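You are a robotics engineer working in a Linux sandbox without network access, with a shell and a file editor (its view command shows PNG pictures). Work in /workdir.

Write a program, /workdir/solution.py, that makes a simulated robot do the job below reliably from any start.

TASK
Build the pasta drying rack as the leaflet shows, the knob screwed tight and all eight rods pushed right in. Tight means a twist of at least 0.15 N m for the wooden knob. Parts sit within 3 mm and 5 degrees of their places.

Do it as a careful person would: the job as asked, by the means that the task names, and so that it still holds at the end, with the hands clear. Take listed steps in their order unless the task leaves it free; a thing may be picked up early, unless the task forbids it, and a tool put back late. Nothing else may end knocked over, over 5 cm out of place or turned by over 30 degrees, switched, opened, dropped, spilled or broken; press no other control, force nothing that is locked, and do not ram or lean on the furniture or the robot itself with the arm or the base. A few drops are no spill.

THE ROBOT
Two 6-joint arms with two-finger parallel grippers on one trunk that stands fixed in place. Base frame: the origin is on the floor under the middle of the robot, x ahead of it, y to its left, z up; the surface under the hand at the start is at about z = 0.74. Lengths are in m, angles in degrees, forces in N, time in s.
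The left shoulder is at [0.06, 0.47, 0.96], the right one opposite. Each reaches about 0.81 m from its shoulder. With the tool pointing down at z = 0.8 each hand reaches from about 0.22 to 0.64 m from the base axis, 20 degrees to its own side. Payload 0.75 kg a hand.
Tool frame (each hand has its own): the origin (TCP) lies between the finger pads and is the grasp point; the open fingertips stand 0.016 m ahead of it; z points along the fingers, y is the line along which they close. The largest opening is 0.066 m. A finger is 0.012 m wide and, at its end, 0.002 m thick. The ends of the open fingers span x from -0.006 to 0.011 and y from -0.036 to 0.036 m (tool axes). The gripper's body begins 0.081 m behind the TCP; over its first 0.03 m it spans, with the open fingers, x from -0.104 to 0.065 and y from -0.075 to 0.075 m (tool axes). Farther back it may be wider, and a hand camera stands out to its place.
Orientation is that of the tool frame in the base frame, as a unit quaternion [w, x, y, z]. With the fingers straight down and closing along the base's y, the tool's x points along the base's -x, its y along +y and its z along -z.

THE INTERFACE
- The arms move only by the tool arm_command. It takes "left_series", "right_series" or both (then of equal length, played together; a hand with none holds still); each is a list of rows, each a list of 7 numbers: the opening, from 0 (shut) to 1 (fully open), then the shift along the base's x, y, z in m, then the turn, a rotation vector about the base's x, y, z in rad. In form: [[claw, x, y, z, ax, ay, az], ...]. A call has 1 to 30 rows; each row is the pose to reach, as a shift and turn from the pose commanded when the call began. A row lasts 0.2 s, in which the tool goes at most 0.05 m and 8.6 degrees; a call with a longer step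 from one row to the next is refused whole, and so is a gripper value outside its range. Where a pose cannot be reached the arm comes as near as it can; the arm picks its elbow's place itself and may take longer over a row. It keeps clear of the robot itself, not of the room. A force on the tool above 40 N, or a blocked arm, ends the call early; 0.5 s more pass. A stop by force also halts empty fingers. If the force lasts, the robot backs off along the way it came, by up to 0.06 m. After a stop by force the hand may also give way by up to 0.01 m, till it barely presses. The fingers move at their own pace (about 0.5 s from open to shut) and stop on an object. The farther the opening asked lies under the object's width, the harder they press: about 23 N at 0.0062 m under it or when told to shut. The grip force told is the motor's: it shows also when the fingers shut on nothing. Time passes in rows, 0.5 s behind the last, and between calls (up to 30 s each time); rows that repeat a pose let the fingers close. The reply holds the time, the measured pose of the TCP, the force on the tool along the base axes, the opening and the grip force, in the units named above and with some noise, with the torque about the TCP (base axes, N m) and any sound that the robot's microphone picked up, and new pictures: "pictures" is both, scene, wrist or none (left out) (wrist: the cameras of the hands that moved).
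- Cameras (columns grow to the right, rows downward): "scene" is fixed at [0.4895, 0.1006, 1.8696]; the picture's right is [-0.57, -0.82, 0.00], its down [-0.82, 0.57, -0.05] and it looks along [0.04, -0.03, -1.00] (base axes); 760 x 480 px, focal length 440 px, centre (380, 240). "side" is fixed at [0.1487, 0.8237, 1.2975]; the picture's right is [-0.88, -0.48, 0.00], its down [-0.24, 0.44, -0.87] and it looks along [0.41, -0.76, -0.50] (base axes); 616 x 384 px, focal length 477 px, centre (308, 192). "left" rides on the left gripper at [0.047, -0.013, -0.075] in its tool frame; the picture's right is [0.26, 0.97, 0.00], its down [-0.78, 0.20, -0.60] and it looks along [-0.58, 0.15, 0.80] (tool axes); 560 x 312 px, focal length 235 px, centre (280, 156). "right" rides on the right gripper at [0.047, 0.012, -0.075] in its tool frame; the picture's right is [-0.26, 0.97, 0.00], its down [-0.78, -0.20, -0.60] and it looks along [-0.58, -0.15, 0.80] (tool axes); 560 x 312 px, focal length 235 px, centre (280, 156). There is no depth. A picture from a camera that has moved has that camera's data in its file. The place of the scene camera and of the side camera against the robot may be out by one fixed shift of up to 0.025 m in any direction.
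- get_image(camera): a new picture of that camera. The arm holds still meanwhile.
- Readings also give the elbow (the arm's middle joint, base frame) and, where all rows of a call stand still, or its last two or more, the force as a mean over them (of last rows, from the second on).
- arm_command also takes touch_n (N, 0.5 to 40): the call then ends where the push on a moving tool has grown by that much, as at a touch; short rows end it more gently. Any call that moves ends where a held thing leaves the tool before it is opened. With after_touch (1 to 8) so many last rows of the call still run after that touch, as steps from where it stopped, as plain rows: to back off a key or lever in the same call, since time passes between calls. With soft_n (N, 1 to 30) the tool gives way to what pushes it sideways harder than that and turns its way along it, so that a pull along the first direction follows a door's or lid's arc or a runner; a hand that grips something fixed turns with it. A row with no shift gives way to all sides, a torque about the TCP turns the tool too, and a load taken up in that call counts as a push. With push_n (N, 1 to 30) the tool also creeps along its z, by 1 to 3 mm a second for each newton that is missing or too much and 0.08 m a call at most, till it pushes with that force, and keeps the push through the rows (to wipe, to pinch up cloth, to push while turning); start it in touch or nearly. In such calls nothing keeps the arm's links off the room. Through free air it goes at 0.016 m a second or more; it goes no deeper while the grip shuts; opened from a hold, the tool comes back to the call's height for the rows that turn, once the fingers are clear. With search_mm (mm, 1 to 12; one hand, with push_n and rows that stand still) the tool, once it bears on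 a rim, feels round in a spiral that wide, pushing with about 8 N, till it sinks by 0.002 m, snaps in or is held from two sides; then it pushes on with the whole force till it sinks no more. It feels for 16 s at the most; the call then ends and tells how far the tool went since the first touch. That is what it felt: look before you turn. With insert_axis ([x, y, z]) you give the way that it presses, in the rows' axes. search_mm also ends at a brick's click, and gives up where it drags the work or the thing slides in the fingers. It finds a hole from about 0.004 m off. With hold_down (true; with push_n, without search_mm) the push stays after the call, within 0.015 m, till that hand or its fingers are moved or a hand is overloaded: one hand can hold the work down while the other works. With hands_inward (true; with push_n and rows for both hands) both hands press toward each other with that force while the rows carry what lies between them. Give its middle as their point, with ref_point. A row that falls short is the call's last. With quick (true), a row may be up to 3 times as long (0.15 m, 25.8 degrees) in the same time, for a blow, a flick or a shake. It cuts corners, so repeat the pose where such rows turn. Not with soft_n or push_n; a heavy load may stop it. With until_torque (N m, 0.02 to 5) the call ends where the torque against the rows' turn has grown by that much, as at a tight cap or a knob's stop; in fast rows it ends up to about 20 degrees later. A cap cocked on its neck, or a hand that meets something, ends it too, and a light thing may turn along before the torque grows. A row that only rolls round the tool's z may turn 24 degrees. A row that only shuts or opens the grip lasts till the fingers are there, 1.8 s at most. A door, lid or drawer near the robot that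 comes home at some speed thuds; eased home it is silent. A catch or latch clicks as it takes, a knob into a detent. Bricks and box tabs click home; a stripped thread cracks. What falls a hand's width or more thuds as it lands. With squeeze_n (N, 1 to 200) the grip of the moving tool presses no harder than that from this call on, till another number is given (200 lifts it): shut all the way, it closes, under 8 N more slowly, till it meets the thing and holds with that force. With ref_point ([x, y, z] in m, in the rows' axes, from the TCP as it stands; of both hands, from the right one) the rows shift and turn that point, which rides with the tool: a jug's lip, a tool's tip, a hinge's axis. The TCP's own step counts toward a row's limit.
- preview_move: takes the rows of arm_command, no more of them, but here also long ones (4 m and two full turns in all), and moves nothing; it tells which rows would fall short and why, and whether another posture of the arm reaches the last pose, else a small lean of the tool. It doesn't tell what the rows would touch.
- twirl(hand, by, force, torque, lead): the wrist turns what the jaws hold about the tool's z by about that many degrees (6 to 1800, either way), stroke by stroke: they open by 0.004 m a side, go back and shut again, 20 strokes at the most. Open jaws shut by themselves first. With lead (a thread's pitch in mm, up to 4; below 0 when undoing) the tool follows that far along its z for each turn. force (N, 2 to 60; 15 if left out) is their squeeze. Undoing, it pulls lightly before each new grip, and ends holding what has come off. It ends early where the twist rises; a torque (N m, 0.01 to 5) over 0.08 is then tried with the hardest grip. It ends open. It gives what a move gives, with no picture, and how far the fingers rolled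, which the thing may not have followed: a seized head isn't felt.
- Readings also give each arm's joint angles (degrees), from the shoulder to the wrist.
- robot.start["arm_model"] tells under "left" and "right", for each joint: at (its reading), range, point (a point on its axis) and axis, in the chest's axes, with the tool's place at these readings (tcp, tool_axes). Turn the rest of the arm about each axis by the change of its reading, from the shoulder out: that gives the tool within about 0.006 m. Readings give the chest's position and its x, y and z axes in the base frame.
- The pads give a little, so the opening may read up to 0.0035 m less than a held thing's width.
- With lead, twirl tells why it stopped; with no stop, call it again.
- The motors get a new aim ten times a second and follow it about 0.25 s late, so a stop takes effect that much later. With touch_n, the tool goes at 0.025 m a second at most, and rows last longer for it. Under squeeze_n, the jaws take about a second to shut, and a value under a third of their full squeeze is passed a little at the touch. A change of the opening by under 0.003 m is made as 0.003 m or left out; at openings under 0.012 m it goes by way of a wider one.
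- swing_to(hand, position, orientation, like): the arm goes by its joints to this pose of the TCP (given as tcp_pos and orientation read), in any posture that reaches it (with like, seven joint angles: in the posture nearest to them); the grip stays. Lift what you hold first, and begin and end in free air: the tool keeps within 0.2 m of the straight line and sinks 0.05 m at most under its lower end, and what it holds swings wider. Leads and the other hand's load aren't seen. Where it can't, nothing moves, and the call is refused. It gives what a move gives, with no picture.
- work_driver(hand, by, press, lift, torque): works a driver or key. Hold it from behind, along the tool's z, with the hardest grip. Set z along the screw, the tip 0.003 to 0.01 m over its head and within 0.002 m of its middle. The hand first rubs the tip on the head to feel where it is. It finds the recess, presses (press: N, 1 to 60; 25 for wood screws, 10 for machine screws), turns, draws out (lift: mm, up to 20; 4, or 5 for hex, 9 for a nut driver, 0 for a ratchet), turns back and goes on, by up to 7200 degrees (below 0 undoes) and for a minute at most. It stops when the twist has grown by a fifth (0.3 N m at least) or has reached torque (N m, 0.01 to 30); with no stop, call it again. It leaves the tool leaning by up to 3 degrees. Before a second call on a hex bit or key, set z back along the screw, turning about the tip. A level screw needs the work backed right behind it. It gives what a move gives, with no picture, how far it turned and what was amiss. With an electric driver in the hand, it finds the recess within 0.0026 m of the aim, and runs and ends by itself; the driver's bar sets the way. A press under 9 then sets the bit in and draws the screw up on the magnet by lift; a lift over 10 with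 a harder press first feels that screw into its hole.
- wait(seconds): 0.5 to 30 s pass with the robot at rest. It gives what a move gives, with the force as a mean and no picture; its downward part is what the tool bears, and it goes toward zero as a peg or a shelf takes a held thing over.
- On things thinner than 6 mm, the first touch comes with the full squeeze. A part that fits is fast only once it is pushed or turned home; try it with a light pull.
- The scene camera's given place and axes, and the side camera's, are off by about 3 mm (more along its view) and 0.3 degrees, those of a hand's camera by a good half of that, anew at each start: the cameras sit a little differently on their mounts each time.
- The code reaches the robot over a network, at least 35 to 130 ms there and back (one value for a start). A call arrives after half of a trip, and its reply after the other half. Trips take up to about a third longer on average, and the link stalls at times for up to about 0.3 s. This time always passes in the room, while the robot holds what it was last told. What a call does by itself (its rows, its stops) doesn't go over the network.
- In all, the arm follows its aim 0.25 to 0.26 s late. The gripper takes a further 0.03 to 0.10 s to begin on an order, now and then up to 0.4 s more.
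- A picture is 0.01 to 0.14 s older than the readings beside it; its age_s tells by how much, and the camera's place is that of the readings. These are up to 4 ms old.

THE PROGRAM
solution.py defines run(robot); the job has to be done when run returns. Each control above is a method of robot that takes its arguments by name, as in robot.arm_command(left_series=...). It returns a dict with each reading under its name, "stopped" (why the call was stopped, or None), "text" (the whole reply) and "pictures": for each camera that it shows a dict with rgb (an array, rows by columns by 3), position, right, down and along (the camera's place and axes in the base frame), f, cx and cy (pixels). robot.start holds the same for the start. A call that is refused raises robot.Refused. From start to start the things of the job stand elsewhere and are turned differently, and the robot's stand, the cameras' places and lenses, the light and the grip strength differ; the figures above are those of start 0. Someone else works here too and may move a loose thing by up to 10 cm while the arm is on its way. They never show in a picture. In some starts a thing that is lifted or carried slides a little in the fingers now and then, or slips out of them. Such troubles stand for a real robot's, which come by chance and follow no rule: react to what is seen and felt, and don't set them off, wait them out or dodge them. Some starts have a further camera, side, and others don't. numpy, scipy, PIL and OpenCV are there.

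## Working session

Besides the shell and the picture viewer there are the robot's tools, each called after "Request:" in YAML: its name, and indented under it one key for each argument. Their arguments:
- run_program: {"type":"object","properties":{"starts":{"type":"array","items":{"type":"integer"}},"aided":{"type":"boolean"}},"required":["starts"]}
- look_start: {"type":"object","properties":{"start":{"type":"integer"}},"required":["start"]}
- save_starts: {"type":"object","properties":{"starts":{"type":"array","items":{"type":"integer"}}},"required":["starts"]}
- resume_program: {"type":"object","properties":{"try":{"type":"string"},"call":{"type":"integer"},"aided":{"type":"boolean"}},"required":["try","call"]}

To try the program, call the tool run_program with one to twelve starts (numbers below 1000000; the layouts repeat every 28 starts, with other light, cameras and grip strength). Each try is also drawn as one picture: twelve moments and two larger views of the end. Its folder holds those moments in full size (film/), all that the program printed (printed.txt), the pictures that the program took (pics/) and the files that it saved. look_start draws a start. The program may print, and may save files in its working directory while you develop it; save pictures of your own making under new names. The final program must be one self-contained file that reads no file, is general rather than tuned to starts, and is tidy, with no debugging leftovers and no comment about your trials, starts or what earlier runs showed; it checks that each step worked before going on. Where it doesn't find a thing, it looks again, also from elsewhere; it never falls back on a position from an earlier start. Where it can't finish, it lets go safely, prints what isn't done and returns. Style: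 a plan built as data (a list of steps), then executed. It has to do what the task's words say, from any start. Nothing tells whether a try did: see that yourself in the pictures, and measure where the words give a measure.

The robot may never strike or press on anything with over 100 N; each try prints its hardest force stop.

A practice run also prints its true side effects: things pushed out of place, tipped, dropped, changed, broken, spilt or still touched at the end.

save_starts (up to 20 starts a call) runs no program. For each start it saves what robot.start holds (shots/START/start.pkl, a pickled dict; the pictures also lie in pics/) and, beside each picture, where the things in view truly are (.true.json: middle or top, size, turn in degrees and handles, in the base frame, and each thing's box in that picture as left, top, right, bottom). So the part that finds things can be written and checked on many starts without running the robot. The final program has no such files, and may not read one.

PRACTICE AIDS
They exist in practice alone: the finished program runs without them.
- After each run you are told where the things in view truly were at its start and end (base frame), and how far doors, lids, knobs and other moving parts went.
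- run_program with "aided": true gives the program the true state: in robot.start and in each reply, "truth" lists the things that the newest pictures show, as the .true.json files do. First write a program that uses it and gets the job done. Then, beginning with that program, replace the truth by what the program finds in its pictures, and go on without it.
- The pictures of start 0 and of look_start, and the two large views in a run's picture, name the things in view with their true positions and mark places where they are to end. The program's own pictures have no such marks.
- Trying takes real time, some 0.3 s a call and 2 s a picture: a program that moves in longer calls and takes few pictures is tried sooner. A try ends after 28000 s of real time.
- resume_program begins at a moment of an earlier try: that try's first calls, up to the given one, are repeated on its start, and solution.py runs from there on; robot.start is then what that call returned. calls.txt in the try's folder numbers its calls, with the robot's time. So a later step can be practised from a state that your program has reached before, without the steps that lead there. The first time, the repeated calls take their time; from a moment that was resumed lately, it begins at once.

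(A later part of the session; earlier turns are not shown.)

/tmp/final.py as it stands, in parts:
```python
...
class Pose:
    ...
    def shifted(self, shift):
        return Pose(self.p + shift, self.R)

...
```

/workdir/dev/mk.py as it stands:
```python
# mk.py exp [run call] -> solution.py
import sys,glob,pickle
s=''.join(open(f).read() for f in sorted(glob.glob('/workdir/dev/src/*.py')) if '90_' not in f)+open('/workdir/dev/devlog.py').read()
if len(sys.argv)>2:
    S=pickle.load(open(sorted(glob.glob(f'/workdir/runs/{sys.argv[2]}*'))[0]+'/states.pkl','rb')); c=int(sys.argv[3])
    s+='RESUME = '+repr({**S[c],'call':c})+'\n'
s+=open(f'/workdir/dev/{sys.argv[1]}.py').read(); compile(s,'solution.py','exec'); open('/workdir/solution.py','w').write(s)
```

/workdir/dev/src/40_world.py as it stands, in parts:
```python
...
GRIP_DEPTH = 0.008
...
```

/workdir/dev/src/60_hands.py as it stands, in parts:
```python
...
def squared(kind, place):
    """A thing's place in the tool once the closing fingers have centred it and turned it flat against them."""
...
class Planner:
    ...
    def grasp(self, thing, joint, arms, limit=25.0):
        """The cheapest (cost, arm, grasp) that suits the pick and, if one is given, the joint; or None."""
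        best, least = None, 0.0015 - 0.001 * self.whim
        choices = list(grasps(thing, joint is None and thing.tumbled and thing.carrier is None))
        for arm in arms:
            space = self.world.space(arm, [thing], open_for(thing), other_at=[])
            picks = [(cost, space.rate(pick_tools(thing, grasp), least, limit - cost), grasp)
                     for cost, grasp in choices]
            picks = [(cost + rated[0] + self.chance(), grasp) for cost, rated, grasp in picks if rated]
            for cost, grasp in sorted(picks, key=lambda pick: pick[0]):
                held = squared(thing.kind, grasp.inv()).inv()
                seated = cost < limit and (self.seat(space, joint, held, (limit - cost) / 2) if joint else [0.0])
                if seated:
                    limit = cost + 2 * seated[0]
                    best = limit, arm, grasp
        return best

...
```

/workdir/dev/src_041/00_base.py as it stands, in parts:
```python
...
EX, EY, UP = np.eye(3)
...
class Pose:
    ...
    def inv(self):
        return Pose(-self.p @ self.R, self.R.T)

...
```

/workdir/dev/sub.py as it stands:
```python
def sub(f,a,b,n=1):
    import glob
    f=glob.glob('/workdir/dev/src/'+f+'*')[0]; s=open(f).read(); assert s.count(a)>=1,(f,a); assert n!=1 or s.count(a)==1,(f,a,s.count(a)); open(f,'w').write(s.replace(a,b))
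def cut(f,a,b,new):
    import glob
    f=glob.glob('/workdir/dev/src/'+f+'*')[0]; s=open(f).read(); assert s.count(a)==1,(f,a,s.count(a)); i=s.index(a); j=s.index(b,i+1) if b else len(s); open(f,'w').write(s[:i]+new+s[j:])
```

```bash
cd /workdir; export OMP_NUM_THREADS=1; (timeout 500 python3 dev/dry4.py "[3,7]" "range(3)" 2>&1 | cut -c1-220) & (timeout 500 python3 dev/dry4.py "[12,20]" "range(3)" 2>&1 | cut -c1-220); wait
```

```text
12 0 at 2 ([0.28, -0.1], 36) True 8 [] [] [] set() 32
12 1 at 8 ([0.27, 0.13], 53) push rod 4 into the dark hub 7 [] ['rod 8', 'rod 8', 'rod 8', 'rod 8'] [] {'the rod 8 is out of reach'} 36
12 2 at 8 ([0.21, 0.11], 93) push rod 4 into the dark hub 7 [] ['rod 8', 'rod 8', 'rod 8', 'rod 8'] [] {'the rod 8 is out of reach'} 32
20 0 at 7 ([0.28, -0.01], -67) True 8 [] [] [7.9] set() 34
20 1 at 6 ([0.23, -0.08], 103) True 8 [] ['rod 7'] [] set() 33
20 2 at 5 ([0.34, 0.23], -37) True 8 [] [] [] set() 32
3 0 at 7 ([0.25, -0.17], -53) True 8 [] ['rod 1'] [] set() 38
3 1 at 4 ([0.25, -0.24], 75) True 8 [] ['rod 6'] [] set() 32
3 2 at 5 ([0.29, 0.05], -102) True 8 [] [] [] set() 30
7 0 at 7 ([0.46, 0.22], -162) True 8 [] [] [] set() 39
7 1 at 8 ([0.25, -0.09], 91) True 8 [('pale hub', 1)] ['rod 8'] [] set() 51
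7 2 at 3 ([0.22, 0.17], -84) push rod 3 into the dark hub 6 [] ['rod 8'] [9.0, 10.1, 12.8, 9.9, 9.0] {'the rod 8 has to be held in another way'} 52
```

```bash
cd /workdir; export OMP_NUM_THREADS=1; (timeout 500 python3 dev/dry4.py "[7]" "[2]" v 2>&1 | cut -c1-200 | tail -32); cat dev/dry.py
```

```text
7 2 at 3 ([0.22, 0.17], -84) push rod 3 into the dark hub 6 [] ['rod 8'] [9.0, 10.1, 12.8, 9.9, 9.0] {'the rod 8 has to be held in another way'} 54
     TROUBLE fell 
     lasting {'rod 2': 6, 'rod 1': 6, 'rod 6': 6, 'rod 7': 6, 'rod 8': 6}
     fetch rod 2 0.5 left [0.   8.24 1.39] 10
     lasting {'rod 6': 5, 'rod 7': 5, 'rod 8': 5, 'rod 1': 5}
     fetch rod 6 0.1 right [ 0.    8.24 23.61] 10
     lasting {'rod 1': 4, 'rod 7': 4, 'rod 8': 4}
     fetch rod 1 0.0 left [ 0.    8.35 22.26] 20
     lasting {'rod 7': 3, 'rod 8': 3}
     fetch rod 7 0.0 right [ -0.     8.35 -22.26] 20
     lasting {'rod 8': 2}
     shift rod 8
     put down rod 8 [ 0.43 -0.17  0.76] 90 None
     fetch rod 8 9.0 right [ -0.    17.82 -29.  ] 30
     put down rod 8 [ 0.43 -0.17  0.76] 90 None
     TROUBLE the rod 8 has to be held in another way 
     lasting {'rod 8': 2}
     fetch rod 8 10.1 right [ -0.    17.82 -29.  ] 30
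     put down rod 8 [ 0.43 -0.17  0.76] 90 None
     TROUBLE the rod 8 has to be held in another way 
     fetch rod 8 12.8 right [ -0.    17.82 -29.  ] 30
     put down rod 8 [ 0.43 -0.17  0.76] 90 None
     TROUBLE the rod 8 has to be held in another way 
     fetch rod 8 9.9 right [ -0.    17.82 -29.  ] 30
     put down rod 8 [ 0.43 -0.17  0.76] 90 None
     TROUBLE the rod 8 has to be held in another way 
     lasting {'rod 8': 2}
     fetch rod 8 9.0 right [ -0.    17.82 -29.  ] 30
     put down rod 8 [ 0.43 -0.17  0.76] 90 None
     TROUBLE the rod 8 has to be held in another way 
# dry.py a b : whole plan with an ideal robot and perfect perception
exec(open('/workdir/dev/load.py').read())
import types
VERB=len(sys.argv)>3
N=[]; VT=float(os.environ.get('VT',7))
def note(*a):
    N.append(a)
    if VERB and a[0] not in('settle','misfit','enter','pushed','turn','closed','shortfall','dragged','inspect','entered'): print('   ',*a)
def keep_fit(*a): pass
def checkpoint(*a): pass
def servo_log(*a): pass
def truth_of(*a): return None
Chain.slack=lambda s,q:(np.zeros(6),np.zeros(6))
STIFFNESS=np.full(6,1e9)
GP={**GRIP_POINTS,'rod':np.arange(-.08,.081,.01)}
class Fake:
    class Refused(Exception): pass
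    def __init__(s,st):
        s.start=dict(st); s.r=dict(st); s.t=0; s.calls=0; s.pics=0; s.turned=0
        s.ch={h:Chain(st,h) for h in HANDS}; s.q={h:np.array(st[h+'_joint angles'])[MOVING_JOINTS]*DEG for h in HANDS}; s.g={h:1. for h in HANDS}
    def reply(s,dt):
        s.t+=dt+.6; s.calls+=1; r={'stopped':None,'time_s':s.t}
        for h in HANDS:
            r[h+'_joint angles']=np.insert(s.q[h]/DEG,2,0); r[h+'_tcp_pos']=s.ch[h].pose(s.q[h]).p
            r[h+'_moment']=[0,0,.3 if s.turned>7*2*np.pi else 0]
        return r
    def arm_command(s,**k):
        h=[h for h in HANDS if h+'_series' in k][0]; rows=np.array(k[h+'_series']); P=s.ch[h].pose(s.q[h]); q0=s.q[h]
        for row in rows:
            q=s.ch[h].posture(Pose(P.p+row[1:4],turn(row[4:])@P.R))
            if q is None or np.abs(q-s.q[h]).max()>1: print('BAD ROW',h,s.q[h]/DEG,q); q=s.q[h] if q is None else q
            s.q[h]=q
        if s.g[h]==0 and np.abs(q0-s.q[h])[:5].max()<.01 and s.W.things['knob'].carrier is s.W.things['post']: s.turned+=abs(q0[5]-s.q[h][5])
        r=s.reply(.2*len(rows))
        if rows[-1,0]!=s.g[h]:
            s.g[h]=rows[-1,0]; r[h+'_opening']=s.g[h]*.066
            if s.g[h]==0:
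                p=s.ch[h].pose(s.q[h])((0,0,.008)); t=min((t for t in s.W.things.values() if t.kind in WIDTHS),key=lambda t:min(norm(t.pose((0,0,z))-p) for z in GP[t.kind]))
                r[h+'_opening']=WIDTHS[t.kind]-.001 if min(norm(t.pose((0,0,z))-p) for z in GP[t.kind])<.025 else 0
        return r
    def swing_to(s,hand,position,orientation,like):
        s.q[hand]=np.array(like)[MOVING_JOINTS]*DEG; return s.reply(1.5)
def shoot(s,n): s.link.robot.pics+=1; return types.SimpleNamespace(name=n)
_V={}; _view=World.view
def fview(s,shot):
    if shot.name not in HANDS: return shot
    if shot.name not in _V:
        v=View(s.link.robot.start['pictures'][shot.name],s.mounts[shot.name]); v.mask_fingers(Pose(),FULL_OPENING); v.name=shot.name; _V[shot.name]=v
    v=copy.copy(_V[shot.name]); v.camera=s.arms[shot.name].pose@s.mounts[shot.name]; return v
World.see_rest=lambda *a:0; World.find_ends=lambda *a:0; World.shoot=shoot; World.view=fview; World.gauge=lambda s,v,r:len(v)>2 or len(N)%3>0
Joint.beyond=lambda s,c:0.
def locate(s,views,things,wide=1):
    return types.SimpleNamespace(sightings=[],match={t.name:1 for t in things},seen={t.name:99 for t in things},places={t:t.seat if t.name=='knob' and t.seat and not t.arm else t.place for t in things})
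World.locate=locate; Lookout.review=lambda s:None
def dry(k):
    st=pickle.load(open(f'/workdir/shots/{k}/start.pkl','rb')); F=Fake(st); W=World(Link(F)); F.W=W
    TT={}
    for f in glob.glob(f'/workdir/shots/{k}/pics/*.true.json'):
        for t in json.load(open(f))['things']: TT[t['name'],tuple(t['centre'])]=t
    T=truth_things([t for t in TT.values() if t['name']!='leaflet'])
    def survey(s):
        W.things={n:Thing(n,P) for n,P in T.items() if n in SHAPES or n[:3] in('rod','res')}
        v=View(st['pictures']['scene'],W.overhead); W.things['leaflet']=Thing('leaflet',Search(v,'leaflet').best()[1])
        for a in W.arms.values(): a.rest(); W.park(a)
    Lookout.survey=survey; N.clear(); t0=time.process_time()
    if len(T)<17: print(k,'only',sorted(T)); return
    try: build(Rack(W),PLAN)
    except Exception: print(traceback.format_exc()[-900:])
    print(k,'cpu',round(time.process_time()-t0),'sim',round(F.t),'calls',F.calls,'pics',F.pics,'foot',W.things['foot'].pose.p[:2],[a[3] for a in N if a[0]=='drag'],[a[1] for a in N if a[0]=='shift'],'fetch',[a[1:3] for a in N if a[0]=='fetch' and a[2]>3],'vant',' '.join(str((a[2],*a[3])).replace(' ','').replace('0.','.').replace('np.float64','') for a in N if a[0]=='vantage' and (not a[3] or a[3][1]) and a[2]>VT),set(str(a[1]) for a in N if a[0]=='TROUBLE'),flush=True)
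if __name__=='__main__':
  for k in (range(int(sys.argv[1]),int(sys.argv[2])) if ',' not in sys.argv[1] else eval(sys.argv[1])): dry(k)
```

```bash
cd /workdir/dev && cat > /tmp/e1.py <<'EOF'
from sub import *
sub('60_','''                held = squared(thing.kind, grasp.inv()).inv()
''','''                held = squared(thing.kind, grasp.inv()).inv()
                held = held.shifted(-held(GRIP_DEPTH * UP) * (1, 1, 0) * thing.astray)
''')
EOF
PYTHONPATH=. python3 /tmp/e1.py; cd ..; export OMP_NUM_THREADS=1; (timeout 550 python3 dev/dry4.py "[7,9]" "range(2,6)" 2>&1 | cut -c1-220) & (timeout 550 python3 dev/dry4.py "[15,24]" "range(4)" 2>&1 | cut -c1-220); wait
```

```text
15 0 at 2 ([0.36, -0.23], 82) True 8 [] [] [] set() 41
15 1 at 5 ([0.32, 0.07], -159) True 8 [] [] [] set() 37
15 2 at 7 ([0.28, 0.1], 74) True 8 [] [] [] set() 37
15 3 at 2 ([0.48, -0.12], 92) True 8 [] [] [] set() 39
24 0 at 4 ([0.49, -0.18], 159) True 8 [] [] [] set() 40
24 1 at 5 ([0.26, 0.06], -97) True 8 [] ['rod 2'] [] set() 41
24 2 at 3 ([0.3, 0.07], -20) True 8 [] [] [] set() 43
24 3 at 4 ([0.49, -0.15], 124) True 8 [] [] [] set() 40
7 2 at 3 ([0.22, 0.17], -84) push rod 3 into the dark hub 6 [] ['rod 8', 'rod 3', 'rod 8', 'rod 8', 'rod 3', 'rod 8', 'rod 3', 'rod 8', 'rod 8', 'rod 3', 'rod 8', 'rod 3'] [] {'the rod 3 is out of reach'} 84
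7 3 at 3 ([0.23, 0.14], 79) True 8 [] ['rod 3'] [] set() 46
7 4 at 2 ([0.34, -0.06], 40) True 8 [] [] [] set() 44
7 5 at 3 ([0.32, 0.18], -4) True 8 [] ['rod 3'] [] {'there is no place to put the rod 3 down'} 43
9 2 at 5 ([0.32, 0.22], -123) True 8 [] [] [] set() 33
9 3 at 8 ([0.44, -0.11], 150) True 8 [] [] [] set() 31
9 4 at 7 ([0.28, 0.15], 16) push rod 4 into the dark hub 7 [] ['rod 1', 'rod 1', 'rod 1', 'rod 1', 'rod 1'] [] {'the rod 1 is out of reach'} 43
9 5 at 6 ([0.29, -0.12], 48) True 8 [] ['rod 7'] [] set() 35
```

```bash
cd /workdir; python3 dev/mk.py drop2; cp -r dev/src dev/src_042
```

```text
(no output)
```

Request:
run_program:
  starts: [297,299,300,301,303,304,314,321,305,306,307,308]
  aided: true

```text
start 297: the program ran to its end; ended at 1903 s after 987 calls; force stops 0; side effects: none; picture: runs/042_start297/film.png
truly, at the start (base frame, m): marble foot middle [0.533, 0.077, 0.752], turned 148.0 degrees; square post middle [0.77, 0.233, 0.886], turned -63.0 degrees; pale hub middle [0.479, -0.084, 0.753], turned 88.0 degrees; green spacer middle [0.755, -0.407, 0.751], turned -179.0 degrees; dark hub middle [0.756, 0.415, 0.753], turned -125.0 degrees; rod middle [0.504, 0.405, 0.76], turned -89.0 degrees; rod middle [0.504, 0.365, 0.76], turned -89.0 degrees; rod middle [0.504, 0.325, 0.76], turned -89.0 degrees; rod middle [0.505, 0.285, 0.76], turned -89.0 degrees; rod middle [0.507, -0.219, 0.76], turned -126.0 degrees; rod middle [0.483, -0.251, 0.76], turned -126.0 degrees; rod middle [0.46, -0.283, 0.76], turned -126.0 degrees; rod middle [0.436, -0.315, 0.76], turned -126.0 degrees; wooden knob middle [0.689, -0.371, 0.755], turned -85.0 degrees; rod rest middle [0.471, -0.267, 0.749], turned -126.0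 degrees
truly, at the end (base frame, m): marble foot middle [0.322, 0.076, 0.752], turned 147.0 degrees; square post middle [0.322, 0.076, 0.88], turned -122.0 degrees; pale hub middle [0.323, 0.076, 0.942], turned 147.0 degrees; green spacer middle [0.322, 0.076, 0.966], turned -122.0 degrees; dark hub middle [0.322, 0.076, 0.99], turned -168.0 degrees; rod middle [0.419, 0.094, 0.986], turned 108.0 degrees; rod middle [0.299, 0.171, 0.986], turned -168.0 degrees; rod middle [0.24, 0.13, 0.938], turned -130.0 degrees; rod middle [0.377, 0.158, 0.938], turned 147.0 degrees; rod middle [0.268, -0.006, 0.938], turned 147.0 degrees; rod middle [0.406, 0.024, 0.938], turned -123.0 degrees; rod middle [0.346, -0.02, 0.986], turned -167.0 degrees; rod middle [0.226, 0.055, 0.987], turned 103.0 degrees; wooden knob middle [0.322, 0.076, 1.018], turned -19.0 degrees; rod rest middle [0.504, 0.345, 0.749], turned -89.0 degrees
The knob is down, with a twist of 0.32 N m as read at the wrist.
Mishap in the step 'push rod 3 into the dark hub': dropped.
The rack is built.

start 299: the program ran to its end; ended at 1873 s after 966 calls; force stops 0; side effects: none; picture: runs/042_start299/film.png
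truly, at the start (base frame, m): marble foot middle [0.444, -0.04, 0.752], turned 20.0 degrees; square post middle [0.695, 0.266, 0.886], turned -56.0 degrees; pale hub middle [0.545, -0.466, 0.753], turned 135.0 degrees; green spacer middle [0.58, -0.104, 0.751], turned 108.0 degrees; dark hub middle [0.486, 0.482, 0.753], turned -96.0 degrees; rod middle [0.376, 0.358, 0.76], turned -95.0 degrees; rod middle [0.373, 0.318, 0.76], turned -95.0 degrees; rod middle [0.37, 0.278, 0.76], turned -95.0 degrees; rod middle [0.367, 0.238, 0.76], turned -95.0 degrees; rod middle [0.429, -0.234, 0.76], turned -103.0 degrees; rod middle [0.42, -0.273, 0.76], turned -103.0 degrees; rod middle [0.411, -0.312, 0.76], turned -103.0 degrees; rod middle [0.402, -0.351, 0.76], turned -103.0 degrees; wooden knob middle [0.65, -0.469, 0.755], turned 132.0 degrees; rod rest middle [0.416, -0.292, 0.749], turned -103.0 degrees; rod rest middle [0.372, 0.298, 0.749], turned -95.0 degrees
truly, at the end (base frame, m): marble foot middle [0.32, -0.08, 0.752], turned 19.0 degrees; square post middle [0.32, -0.079, 0.88], turned -71.0 degrees; pale hub middle [0.32, -0.079, 0.942], turned 109.0 degrees; green spacer middle [0.319, -0.079, 0.966], turned 109.0 degrees; dark hub middle [0.32, -0.079, 0.99], turned -26.0 degrees; rod middle [0.365, 0.008, 0.986], turned -27.0 degrees; rod middle [0.273, -0.166, 0.986], turned -118.0 degrees; rod middle [0.413, -0.049, 0.938], turned 100.0 degrees; rod middle [0.285, 0.013, 0.938], turned 20.0 degrees; rod middle [0.352, -0.172, 0.938], turned -161.0 degrees; rod middle [0.227, -0.112, 0.938], turned -69.0 degrees; rod middle [0.231, -0.037, 0.986], turned 64.0 degrees; rod middle [0.408, -0.122, 0.987], turned -117.0 degrees; wooden knob middle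 [0.32, -0.079, 1.018], turned -120.0 degrees; rod rest middle [0.372, 0.299, 0.749], turned -95.0 degrees; rod rest middle [0.416, -0.293, 0.749], turned -103.0 degrees
The knob is down, with a twist of 0.31 N m as read at the wrist.
Mishap in the step 'push rod 1 into the dark hub': dropped.
Mishap in the step 'push rod 1 into the dark hub': the fingers did not close on the rod 3.
The rack is built.

start 300: the program ran to its end; ended at 2387 s after 1149 calls; force stops 0; side effects: none; picture: runs/042_start300/film.png
truly, at the start (base frame, m): marble foot middle [0.593, 0.068, 0.752], turned 126.0 degrees; square post middle [0.687, 0.382, 0.886], turned -83.0 degrees; pale hub middle [0.376, 0.037, 0.753], turned 38.0 degrees; green spacer middle [0.435, -0.039, 0.751], turned -24.0 degrees; dark hub middle [0.766, 0.534, 0.753], turned 119.0 degrees; rod middle [0.469, 0.388, 0.76], turned -105.0 degrees; rod middle [0.458, 0.349, 0.76], turned -105.0 degrees; rod middle [0.448, 0.31, 0.76], turned -105.0 degrees; rod middle [0.437, 0.272, 0.76], turned -105.0 degrees; rod middle [0.544, -0.156, 0.76], turned -93.0 degrees; rod middle [0.542, -0.196, 0.76], turned -93.0 degrees; rod middle [0.54, -0.236, 0.76], turned -93.0 degrees; rod middle [0.537, -0.276, 0.76], turned -93.0 degrees; wooden knob middle [0.673, -0.316, 0.755], turned -82.0 degrees; rod rest middle [0.541, -0.216, 0.749], turned -93.0 degrees; rod rest middle [0.453, 0.33, 0.749], turned -105.0 degrees
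truly, at the end (base frame, m): marble foot middle [0.335, 0.094, 0.752], turned 123.0 degrees; square post middle [0.335, 0.093, 0.88], turned 123.0 degrees; pale hub middle [0.335, 0.093, 0.942], turned 122.0 degrees; green spacer middle [0.335, 0.094, 0.966], turned -58.0 degrees; dark hub middle [0.335, 0.093, 0.99], turned -13.0 degrees; rod middle [0.239, 0.114, 0.986], turned -103.0 degrees; rod middle [0.357, 0.189, 0.986], turned -19.0 degrees; rod middle [0.418, 0.147, 0.938], turned 123.0 degrees; rod middle [0.285, 0.178, 0.938], turned -149.0 degrees; rod middle [0.389, 0.012, 0.938], turned 31.0 degrees; rod middle [0.254, 0.038, 0.938], turned -49.0 degrees; rod middle [0.316, -0.003, 0.986], turned -12.0 degrees; rod middle [0.431, 0.07, 0.987], turned -108.0 degrees; wooden knob middle [0.335, 0.093, 1.018], turned -92.0 degrees; rod rest middle [0.453, 0.328, 0.749], turned -105.0 degrees
Mishap in the step 'bring the foot within reach': the pale hub is not where it was.
The knob is down, with a twist of 0.32 N m as read at the wrist.
Mishap in the step 'push rod 1 into the dark hub': dropped.
The rack is built.

start 301: the program ran to its end; ended at 1865 s after 947 calls; force stops 0; side effects: none; picture: runs/042_start301/film.png
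truly, at the start (base frame, m): marble foot middle [0.454, 0.031, 0.752], turned 100.0 degrees; square post middle [0.661, 0.225, 0.886], turned -106.0 degrees; pale hub middle [0.608, 0.029, 0.753], turned -100.0 degrees; green spacer middle [0.551, -0.506, 0.751], turned -32.0 degrees; dark hub middle [0.686, 0.336, 0.753], turned -12.0 degrees; rod middle [0.412, 0.3, 0.76], turned -86.0 degrees; rod middle [0.415, 0.26, 0.76], turned -86.0 degrees; rod middle [0.418, 0.22, 0.76], turned -86.0 degrees; rod middle [0.421, 0.181, 0.76], turned -86.0 degrees; rod middle [0.545, -0.185, 0.76], turned -79.0 degrees; rod middle [0.553, -0.224, 0.76], turned -79.0 degrees; rod middle [0.561, -0.264, 0.76], turned -79.0 degrees; rod middle [0.569, -0.303, 0.76], turned -79.0 degrees; wooden knob middle [0.622, -0.526, 0.755], turned 140.0 degrees; rod rest middle [0.557, -0.244, 0.749], turned -79.0 degrees; rod rest middle [0.417, 0.24, 0.749], turned -86.0 degrees
truly, at the end (base frame, m): marble foot middle [0.322, -0.076, 0.752], turned 91.0 degrees; square post middle [0.321, -0.076, 0.88], turned -178.0 degrees; pale hub middle [0.321, -0.077, 0.942], turned -178.0 degrees; green spacer middle [0.322, -0.076, 0.966], turned 2.0 degrees; dark hub middle [0.321, -0.077, 0.99], turned -43.0 degrees; rod middle [0.25, -0.01, 0.988], turned -134.0 degrees; rod middle [0.391, -0.006, 0.986], turned -44.0 degrees; rod middle [0.42, -0.072, 0.938], turned 5.0 degrees; rod middle [0.318, 0.022, 0.938], turned 9.0 degrees; rod middle [0.323, -0.175, 0.939], turned 2.0 degrees; rod middle [0.223, -0.079, 0.938], turned -88.0 degrees; rod middle [0.254, -0.148, 0.986], turned -43.0 degrees; rod middle [0.393, -0.144, 0.986], turned 47.0 degrees; wooden knob middle [0.321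, -0.076, 1.018], turned 161.0 degrees
The knob is down, with a twist of 0.33 N m as read at the wrist.
Mishap in the step 'push rod 3 into the dark hub': dropped.
Mishap in the step 'push rod 3 into the dark hub': the rod 1 is not where it was.
The rack is built.

start 303: the program ran to its end; ended at 2083 s after 1056 calls; force stops 0; side effects: none; picture: runs/042_start303/film.png
truly, at the start (base frame, m): marble foot middle [0.45, 0.011, 0.752], turned 103.0 degrees; square post middle [0.651, 0.288, 0.886], turned -79.0 degrees; pale hub middle [0.678, -0.143, 0.753], turned -133.0 degrees; green spacer middle [0.547, -0.187, 0.751], turned 98.0 degrees; dark hub middle [0.637, 0.054, 0.753], turned 122.0 degrees; rod middle [0.509, 0.387, 0.76], turned -118.0 degrees; rod middle [0.491, 0.352, 0.76], turned -118.0 degrees; rod middle [0.472, 0.317, 0.76], turned -118.0 degrees; rod middle [0.453, 0.281, 0.76], turned -118.0 degrees; rod middle [0.398, -0.135, 0.76], turned -110.0 degrees; rod middle [0.384, -0.172, 0.76], turned -110.0 degrees; rod middle [0.371, -0.21, 0.76], turned -110.0 degrees; rod middle [0.357, -0.248, 0.76], turned -110.0 degrees; wooden knob middle [0.601, -0.346, 0.755], turned 19.0 degrees; rod rest middle [0.377, -0.191, 0.749], turned -110.0 degrees; rod rest middle [0.481, 0.334, 0.749], turned -118.0 degrees
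truly, at the end (base frame, m): marble foot middle [0.318, 0.073, 0.752], turned 105.0 degrees; square post middle [0.318, 0.073, 0.88], turned -165.0 degrees; pale hub middle [0.318, 0.073, 0.942], turned -76.0 degrees; green spacer middle [0.317, 0.073, 0.966], turned 105.0 degrees; dark hub middle [0.318, 0.074, 0.99], turned 60.0 degrees; rod middle [0.234, 0.125, 0.986], turned -114.0 degrees; rod middle [0.368, 0.158, 0.986], turned 150.0 degrees; rod middle [0.413, 0.095, 0.938], turned 104.0 degrees; rod middle [0.297, 0.169, 0.938], turned -167.0 degrees; rod middle [0.344, -0.022, 0.938], turned 15.0 degrees; rod middle [0.222, 0.051, 0.938], turned 104.0 degrees; rod middle [0.266, -0.011, 0.986], turned 149.0 degrees; rod middle [0.402, 0.023, 0.987], turned -122.0 degrees; wooden knob middle [0.318, 0.073, 1.018], turned 12.0 degrees; rod rest middle [0.481, 0.334, 0.749], turned -118.0 degrees
The knob is down, with a twist of 0.35 N m as read at the wrist.
Mishap in the step 'push rod 3 into the dark hub': dropped.
Mishap in the step 'push rod 3 into the dark hub': the rod 4 is not where it was.
The rack is built.

start 304: the program ran to its end; ended at 1997 s after 987 calls; force stops 0; side effects: none; picture: runs/042_start304/film.png
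truly, at the start (base frame, m): marble foot middle [0.514, -0.046, 0.752], turned -21.0 degrees; square post middle [0.665, 0.252, 0.886], turned -81.0 degrees; pale hub middle [0.576, -0.317, 0.753], turned 83.0 degrees; green spacer middle [0.688, -0.347, 0.751], turned 89.0 degrees; dark hub middle [0.434, 0.142, 0.753], turned -133.0 degrees; rod middle [0.436, 0.378, 0.76], turned -80.0 degrees; rod middle [0.443, 0.338, 0.76], turned -80.0 degrees; rod middle [0.45, 0.299, 0.76], turned -80.0 degrees; rod middle [0.457, 0.26, 0.76], turned -80.0 degrees; rod middle [0.392, -0.211, 0.76], turned -82.0 degrees; rod middle [0.398, -0.251, 0.76], turned -82.0 degrees; rod middle [0.403, -0.291, 0.76], turned -82.0 degrees; rod middle [0.408, -0.33, 0.76], turned -82.0 degrees; wooden knob middle [0.493, -0.422, 0.755], turned -115.0 degrees; rod rest middle [0.4, -0.271, 0.749], turned -82.0 degrees; rod rest middle [0.446, 0.319, 0.749], turned -80.0 degrees
truly, at the end (base frame, m): marble foot middle [0.318, -0.073, 0.752], turned -21.0 degrees; square post middle [0.318, -0.073, 0.88], turned 159.0 degrees; pale hub middle [0.319, -0.073, 0.942], turned -23.0 degrees; green spacer middle [0.318, -0.073, 0.966], turned 158.0 degrees; dark hub middle [0.319, -0.073, 0.99], turned -67.0 degrees; rod middle [0.409, -0.034, 0.987], turned 114.0 degrees; rod middle [0.281, 0.018, 0.986], turned 15.0 degrees; rod middle [0.228, -0.035, 0.938], turned 67.0 degrees; rod middle [0.358, 0.018, 0.938], turned -23.0 degrees; rod middle [0.279, -0.163, 0.938], turned -23.0 degrees; rod middle [0.41, -0.11, 0.938], turned 67.0 degrees; rod middle [0.359, -0.162, 0.987], turned 24.0 degrees; rod middle [0.204, -0.254, 0.746], turned 60.0 degrees; wooden knob middle [0.318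, -0.073, 1.018], turned 102.0 degrees; rod rest middle [0.446, 0.319, 0.749], turned -80.0 degrees; rod rest middle [0.4, -0.269, 0.749], turned -82.0 degrees
Mishap in the step 'bring the foot within reach': the foot did not come along.
The knob is down, with a twist of 0.29 N m as read at the wrist.
Mishap in the step 'push rod 4 into the dark hub': dropped.
Mishap in the step 'push rod 4 into the dark hub': the fingers did not close on the rod 8.
Mishap in the step 'push rod 4 into the dark hub': the fingers did not close on the rod 8.
Mishap in the step 'push rod 4 into the dark hub': the fingers did not close on the rod 8.
Mishap in the step 'push rod 4 into the dark hub': the fingers did not close on the rod 8.
Mishap in the step 'push rod 4 into the dark hub': the fingers did not close on the rod 8.
Mishap in the step 'push rod 4 into the dark hub': the fingers did not close on the rod 8.
Not done: push rod 4 into the dark hub; check rod 1 of the pale hub; check rod 1 of the dark hub; check rod 3 of the pale hub; check rod 3 of the dark hub; check rod 2 of the pale hub; check rod 2 of the dark hub; check rod 4 of the pale hub; check rod 4 of the dark hub.

start 314: the program ran to its end; ended at 1800 s after 907 calls; force stops 0; side effects: none; picture: runs/042_start314/film.png
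truly, at the start (base frame, m): marble foot middle [0.383, -0.108, 0.752], turned -178.0 degrees; square post middle [0.671, 0.243, 0.886], turned -117.0 degrees; pale hub middle [0.628, -0.408, 0.753], turned 89.0 degrees; green spacer middle [0.593, -0.167, 0.751], turned 148.0 degrees; dark hub middle [0.656, 0.352, 0.753], turned -95.0 degrees; rod middle [0.344, 0.192, 0.76], turned -76.0 degrees; rod middle [0.354, 0.153, 0.76], turned -76.0 degrees; rod middle [0.364, 0.114, 0.76], turned -76.0 degrees; rod middle [0.374, 0.076, 0.76], turned -76.0 degrees; rod middle [0.466, -0.255, 0.76], turned -97.0 degrees; rod middle [0.461, -0.295, 0.76], turned -97.0 degrees; rod middle [0.456, -0.335, 0.76], turned -97.0 degrees; rod middle [0.451, -0.374, 0.76], turned -97.0 degrees; wooden knob middle [0.682, -0.478, 0.755], turned 134.0 degrees; rod rest middle [0.359, 0.134, 0.749], turned -76.0 degrees; rod rest middle [0.459, -0.315, 0.749], turned -97.0 degrees
truly, at the end (base frame, m): marble foot middle [0.383, -0.108, 0.752], turned -178.0 degrees; square post middle [0.384, -0.108, 0.88], turned -178.0 degrees; pale hub middle [0.383, -0.108, 0.942], turned 2.0 degrees; green spacer middle [0.383, -0.108, 0.966], turned 91.0 degrees; dark hub middle [0.383, -0.108, 0.99], turned -133.0 degrees; rod middle [0.482, -0.107, 0.938], turned 179.0 degrees; rod middle [0.313, -0.04, 0.986], turned 45.0 degrees; rod middle [0.451, -0.037, 0.986], turned 137.0 degrees; rod middle [0.38, -0.01, 0.938], turned -171.0 degrees; rod middle [0.385, -0.206, 0.938], turned -179.0 degrees; rod middle [0.285, -0.11, 0.938], turned 92.0 degrees; rod middle [0.316, -0.179, 0.986], turned -44.0 degrees; rod middle [0.455, -0.175, 0.987], turned 46.0 degrees; wooden knob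 middle [0.384, -0.108, 1.018], turned 105.0 degrees; rod rest middle [0.459, -0.317, 0.749], turned -97.0 degrees
The knob is down, with a twist of 0.32 N m as read at the wrist.
Mishap in the step 'push rod 4 into the pale hub': dropped.
Mishap in the step 'push rod 2 into the dark hub': the rod 3 cannot be reached in its place.
The rack is built.

start 321: the program ran to its end; ended at 2074 s after 1084 calls; force stops 0; side effects: none; picture: runs/042_start321/film.png
truly, at the start (base frame, m): marble foot middle [0.529, 0.175, 0.752], turned 12.0 degrees; square post middle [0.661, 0.485, 0.886], turned -119.0 degrees; pale hub middle [0.619, -0.017, 0.753], turned 86.0 degrees; green spacer middle [0.422, -0.217, 0.751], turned 12.0 degrees; dark hub middle [0.5, 0.578, 0.753], turned 45.0 degrees; rod middle [0.417, 0.443, 0.76], turned -73.0 degrees; rod middle [0.429, 0.405, 0.76], turned -73.0 degrees; rod middle [0.441, 0.367, 0.76], turned -73.0 degrees; rod middle [0.453, 0.329, 0.76], turned -73.0 degrees; rod middle [0.429, 0.009, 0.76], turned -63.0 degrees; rod middle [0.447, -0.027, 0.76], turned -63.0 degrees; rod middle [0.466, -0.062, 0.76], turned -63.0 degrees; rod middle [0.484, -0.098, 0.76], turned -63.0 degrees; wooden knob middle [0.737, -0.189, 0.755], turned -109.0 degrees; rod rest middle [0.435, 0.386, 0.749], turned -73.0 degrees; rod rest middle [0.457, -0.045, 0.749], turned -63.0 degrees
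truly, at the end (base frame, m): marble foot middle [0.327, 0.112, 0.752], turned 16.0 degrees; square post middle [0.327, 0.112, 0.88], turned -74.0 degrees; pale hub middle [0.327, 0.112, 0.942], turned 106.0 degrees; green spacer middle [0.327, 0.113, 0.966], turned 16.0 degrees; dark hub middle [0.327, 0.112, 0.99], turned -29.0 degrees; rod middle [0.413, 0.063, 0.987], turned -118.0 degrees; rod middle [0.242, 0.16, 0.986], turned -119.0 degrees; rod middle [0.374, 0.199, 0.986], turned 152.0 degrees; rod middle [0.422, 0.139, 0.938], turned -72.0 degrees; rod middle [0.299, 0.207, 0.938], turned 107.0 degrees; rod middle [0.356, 0.018, 0.938], turned 16.0 degrees; rod middle [0.232, 0.086, 0.938], turned -73.0 degrees; rod middle [0.278, 0.027, 0.986], turned -30.0 degrees; wooden knob middle [0.327, 0.112, 1.018], turned 97.0 degrees; rod rest middle [0.435, 0.386, 0.749], turned -72.0 degrees
Mishap in the step 'set the knob on the post': the fingers have no room at the knob.
The knob is down, with a twist of 0.32 N m as read at the wrist.
Mishap in the step 'push rod 4 into the dark hub': dropped.
The rack is built.

start 305: the program ran to its end; ended at 1780 s after 904 calls; force stops 0; side effects: none; picture: runs/042_start305/film.png
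truly, at the start (base frame, m): marble foot middle [0.468, -0.093, 0.752], turned 90.0 degrees; square post middle [0.523, 0.126, 0.886], turned -101.0 degrees; pale hub middle [0.696, -0.38, 0.753], turned 150.0 degrees; green spacer middle [0.651, -0.153, 0.751], turned -2.0 degrees; dark hub middle [0.657, 0.266, 0.753], turned -88.0 degrees; rod middle [0.493, 0.353, 0.76], turned -111.0 degrees; rod middle [0.479, 0.315, 0.76], turned -111.0 degrees; rod middle [0.465, 0.278, 0.76], turned -111.0 degrees; rod middle [0.451, 0.24, 0.76], turned -111.0 degrees; rod middle [0.429, -0.244, 0.76], turned -107.0 degrees; rod middle [0.418, -0.283, 0.76], turned -107.0 degrees; rod middle [0.406, -0.321, 0.76], turned -107.0 degrees; rod middle [0.395, -0.359, 0.76], turned -107.0 degrees; wooden knob middle [0.509, -0.454, 0.755], turned -35.0 degrees; post holder middle [0.523, 0.126, 0.755], turned -101.0 degrees; rod rest middle [0.412, -0.302, 0.749], turned -107.0 degrees
truly, at the end (base frame, m): marble foot middle [0.297, -0.067, 0.752], turned 91.0 degrees; square post middle [0.297, -0.067, 0.88], turned -89.0 degrees; pale hub middle [0.297, -0.068, 0.942], turned -179.0 degrees; green spacer middle [0.296, -0.067, 0.966], turned 91.0 degrees; dark hub middle [0.297, -0.068, 0.99], turned -134.0 degrees; rod middle [0.364, 0.005, 0.986], turned -41.0 degrees; rod middle [0.225, 0.0, 0.986], turned -134.0 degrees; rod middle [0.198, -0.07, 0.938], turned -89.0 degrees; rod middle [0.295, 0.031, 0.938], turned 179.0 degrees; rod middle [0.298, -0.166, 0.938], turned -179.0 degrees; rod middle [0.396, -0.065, 0.938], turned 91.0 degrees; rod middle [0.369, -0.134, 0.986], turned -134.0 degrees; rod middle [0.229, -0.138, 0.986], turned 136.0 degrees;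 wooden knob middle [0.297, -0.067, 1.018], turned -176.0 degrees; rod rest middle [0.412, -0.304, 0.749], turned -106.0 degrees; rod rest middle [0.471, 0.296, 0.749], turned -111.0 degrees
The knob is down, with a twist of 0.31 N m as read at the wrist.
Mishap in the step 'push rod 3 into the dark hub': dropped.
The rack is built.

start 306: the program ran to its end; ended at 1847 s after 946 calls; force stops 0; side effects: sp rest1 tipped; picture: runs/042_start306/film.png
truly, at the start (base frame, m): marble foot middle [0.413, 0.031, 0.752], turned -73.0 degrees; square post middle [0.681, 0.244, 0.886], turned -55.0 degrees; pale hub middle [0.623, 0.013, 0.753], turned 111.0 degrees; green spacer middle [0.572, -0.116, 0.751], turned 68.0 degrees; dark hub middle [0.777, 0.401, 0.753], turned -60.0 degrees; rod middle [0.421, 0.317, 0.76], turned -97.0 degrees; rod middle [0.416, 0.278, 0.76], turned -97.0 degrees; rod middle [0.412, 0.238, 0.76], turned -97.0 degrees; rod middle [0.407, 0.198, 0.76], turned -97.0 degrees; rod middle [0.458, -0.198, 0.76], turned -82.0 degrees; rod middle [0.464, -0.237, 0.76], turned -82.0 degrees; rod middle [0.469, -0.277, 0.76], turned -82.0 degrees; rod middle [0.474, -0.317, 0.76], turned -82.0 degrees; wooden knob middle [0.49, -0.478, 0.755], turned 171.0 degrees; rod rest middle [0.466, -0.257, 0.749], turned -82.0 degrees; rod rest middle [0.414, 0.258, 0.749], turned -97.0 degrees
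truly, at the end (base frame, m): marble foot middle [0.32, -0.072, 0.752], turned -76.0 degrees; square post middle [0.32, -0.072, 0.88], turned -76.0 degrees; pale hub middle [0.32, -0.072, 0.942], turned -167.0 degrees; green spacer middle [0.32, -0.072, 0.966], turned 13.0 degrees; dark hub middle [0.321, -0.072, 0.99], turned -121.0 degrees; rod middle [0.237, -0.02, 0.986], turned -123.0 degrees; rod middle [0.373, 0.012, 0.986], turned 149.0 degrees; rod middle [0.416, -0.051, 0.938], turned 13.0 degrees; rod middle [0.299, 0.024, 0.938], turned 13.0 degrees; rod middle [0.342, -0.168, 0.938], turned 13.0 degrees; rod middle [0.224, -0.093, 0.938], turned -77.0 degrees; rod middle [0.267, -0.155, 0.986], turned -32.0 degrees; rod middle [0.405, -0.122, 0.986], turned 63.0 degrees; wooden knob middle [0.32, -0.072, 1.018], turned 155.0 degrees; rod rest middle [0.414, 0.258, 0.749], turned -97.0 degrees
The knob is down, with a twist of 0.29 N m as read at the wrist.
Mishap in the step 'push rod 4 into the dark hub': the rod 3 cannot be reached in its place.
Mishap in the step 'push rod 4 into the dark hub': dropped.
The rack is built.

start 307: the program ran to its end; ended at 2061 s after 1078 calls; force stops 0; side effects: none; picture: runs/042_start307/film.png
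truly, at the start (base frame, m): marble foot middle [0.511, -0.006, 0.752], turned -157.0 degrees; square post middle [0.694, 0.253, 0.886], turned -97.0 degrees; pale hub middle [0.524, -0.215, 0.753], turned -57.0 degrees; green spacer middle [0.64, -0.115, 0.751], turned -7.0 degrees; dark hub middle [0.458, 0.155, 0.753], turned 94.0 degrees; rod middle [0.437, 0.379, 0.76], turned -65.0 degrees; rod middle [0.454, 0.343, 0.76], turned -65.0 degrees; rod middle [0.471, 0.307, 0.76], turned -65.0 degrees; rod middle [0.488, 0.27, 0.76], turned -65.0 degrees; rod middle [0.336, -0.178, 0.76], turned -68.0 degrees; rod middle [0.351, -0.215, 0.76], turned -68.0 degrees; rod middle [0.366, -0.252, 0.76], turned -68.0 degrees; rod middle [0.381, -0.289, 0.76], turned -68.0 degrees; wooden knob middle [0.718, -0.424, 0.755], turned 68.0 degrees; rod rest middle [0.359, -0.234, 0.749], turned -68.0 degrees; rod rest middle [0.463, 0.325, 0.749], turned -65.0 degrees
truly, at the end (base frame, m): marble foot middle [0.324, 0.074, 0.752], turned -157.0 degrees; square post middle [0.324, 0.074, 0.88], turned -67.0 degrees; pale hub middle [0.323, 0.075, 0.942], turned 23.0 degrees; green spacer middle [0.324, 0.074, 0.966], turned 23.0 degrees; dark hub middle [0.323, 0.075, 0.99], turned -112.0 degrees; rod middle [0.232, 0.111, 0.986], turned -113.0 degrees; rod middle [0.362, 0.165, 0.986], turned -21.0 degrees; rod middle [0.414, 0.113, 0.938], turned -63.0 degrees; rod middle [0.284, 0.164, 0.939], turned 21.0 degrees; rod middle [0.364, -0.017, 0.938], turned 23.0 degrees; rod middle [0.233, 0.035, 0.938], turned -60.0 degrees; rod middle [0.289, -0.017, 0.986], turned -23.0 degrees; rod middle [0.415, 0.039, 0.987], turned -114.0 degrees; wooden knob middle [0.324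, 0.074, 1.018], turned 136.0 degrees; rod rest middle [0.461, 0.328, 0.749], turned -66.0 degrees; rod rest middle [0.357, -0.231, 0.749], turned -67.0 degrees
The knob is down, with a twist of 0.32 N m as read at the wrist.
Mishap in the step 'push rod 4 into the dark hub': dropped.
The rack is built.

start 308: the program ran to its end; ended at 2050 s after 1010 calls; force stops 0; side effects: sp rod1 on the floor; picture: runs/042_start308/film.png
truly, at the start (base frame, m): marble foot middle [0.481, 0.09, 0.752], turned 59.0 degrees; square post middle [0.815, 0.269, 0.886], turned -117.0 degrees; pale hub middle [0.668, 0.109, 0.753], turned -173.0 degrees; green spacer middle [0.557, -0.363, 0.751], turned 119.0 degrees; dark hub middle [0.697, 0.429, 0.753], turned -40.0 degrees; rod middle [0.529, 0.435, 0.76], turned -93.0 degrees; rod middle [0.527, 0.395, 0.76], turned -93.0 degrees; rod middle [0.525, 0.355, 0.76], turned -93.0 degrees; rod middle [0.523, 0.315, 0.76], turned -93.0 degrees; rod middle [0.559, -0.163, 0.76], turned -113.0 degrees; rod middle [0.544, -0.2, 0.76], turned -113.0 degrees; rod middle [0.528, -0.237, 0.76], turned -113.0 degrees; rod middle [0.513, -0.273, 0.76], turned -113.0 degrees; wooden knob middle [0.766, -0.37, 0.755], turned -179.0 degrees; rod rest middle [0.536, -0.218, 0.749], turned -113.0 degrees
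truly, at the end (base frame, m): marble foot middle [0.322, 0.081, 0.752], turned 57.0 degrees; square post middle [0.322, 0.081, 0.88], turned 147.0 degrees; pale hub middle [0.322, 0.081, 0.942], turned 147.0 degrees; green spacer middle [0.322, 0.081, 0.966], turned 57.0 degrees; dark hub middle [0.322, 0.081, 0.99], turned 12.0 degrees; rod middle [0.304, 0.177, 0.986], turned -169.0 degrees; rod middle [-0.056, 0.299, 0.006], turned -35.0 degrees; rod middle [0.238, 0.131, 0.938], turned -122.0 degrees; rod middle [0.375, 0.163, 0.938], turned 147.0 degrees; rod middle [0.267, -0.001, 0.938], turned -34.0 degrees; rod middle [0.405, 0.029, 0.938], turned 58.0 degrees; rod middle [0.344, -0.015, 0.986], turned 13.0 degrees; rod middle [0.418, 0.101, 0.988], turned 99.0 degrees; wooden knob middle [0.322, 0.081, 1.018], turned -140.0 degrees; rod rest middle [0.526, 0.373, 0.749], turned -93.0 degrees
The knob is down, with a twist of 0.36 N m as read at the wrist.
Mishap in the step 'push rod 1 into the dark hub': dropped.
Mishap in the step 'push rod 2 into the dark hub': the rod 2 is not where it was.
Mishap in the step 'push rod 2 into the dark hub': the fingers did not close on the rod 2.
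Mishap in the step 'push rod 4 into the dark hub': the fingers did not close on the rod 2.
Mishap in the step 'push rod 4 into the dark hub': the fingers did not close on the rod 2.
Mishap in the step 'push rod 4 into the dark hub': the fingers did not close on the rod 2.
Mishap in the step 'push rod 4 into the dark hub': the fingers did not close on the rod 2.
Mishap in the step 'push rod 4 into the dark hub': the fingers did not close on the rod 2.
Mishap in the step 'push rod 4 into the dark hub': the fingers did not close on the rod 2.
Mishap in the step 'push rod 4 into the dark hub': the fingers did not close on the rod 2.
Not done: push rod 4 into the dark hub; check rod 1 of the pale hub; check rod 1 of the dark hub; check rod 3 of the pale hub; check rod 3 of the dark hub; check rod 2 of the pale hub; check rod 2 of the dark hub; check rod 4 of the pale hub; check rod 4 of the dark hub.
```

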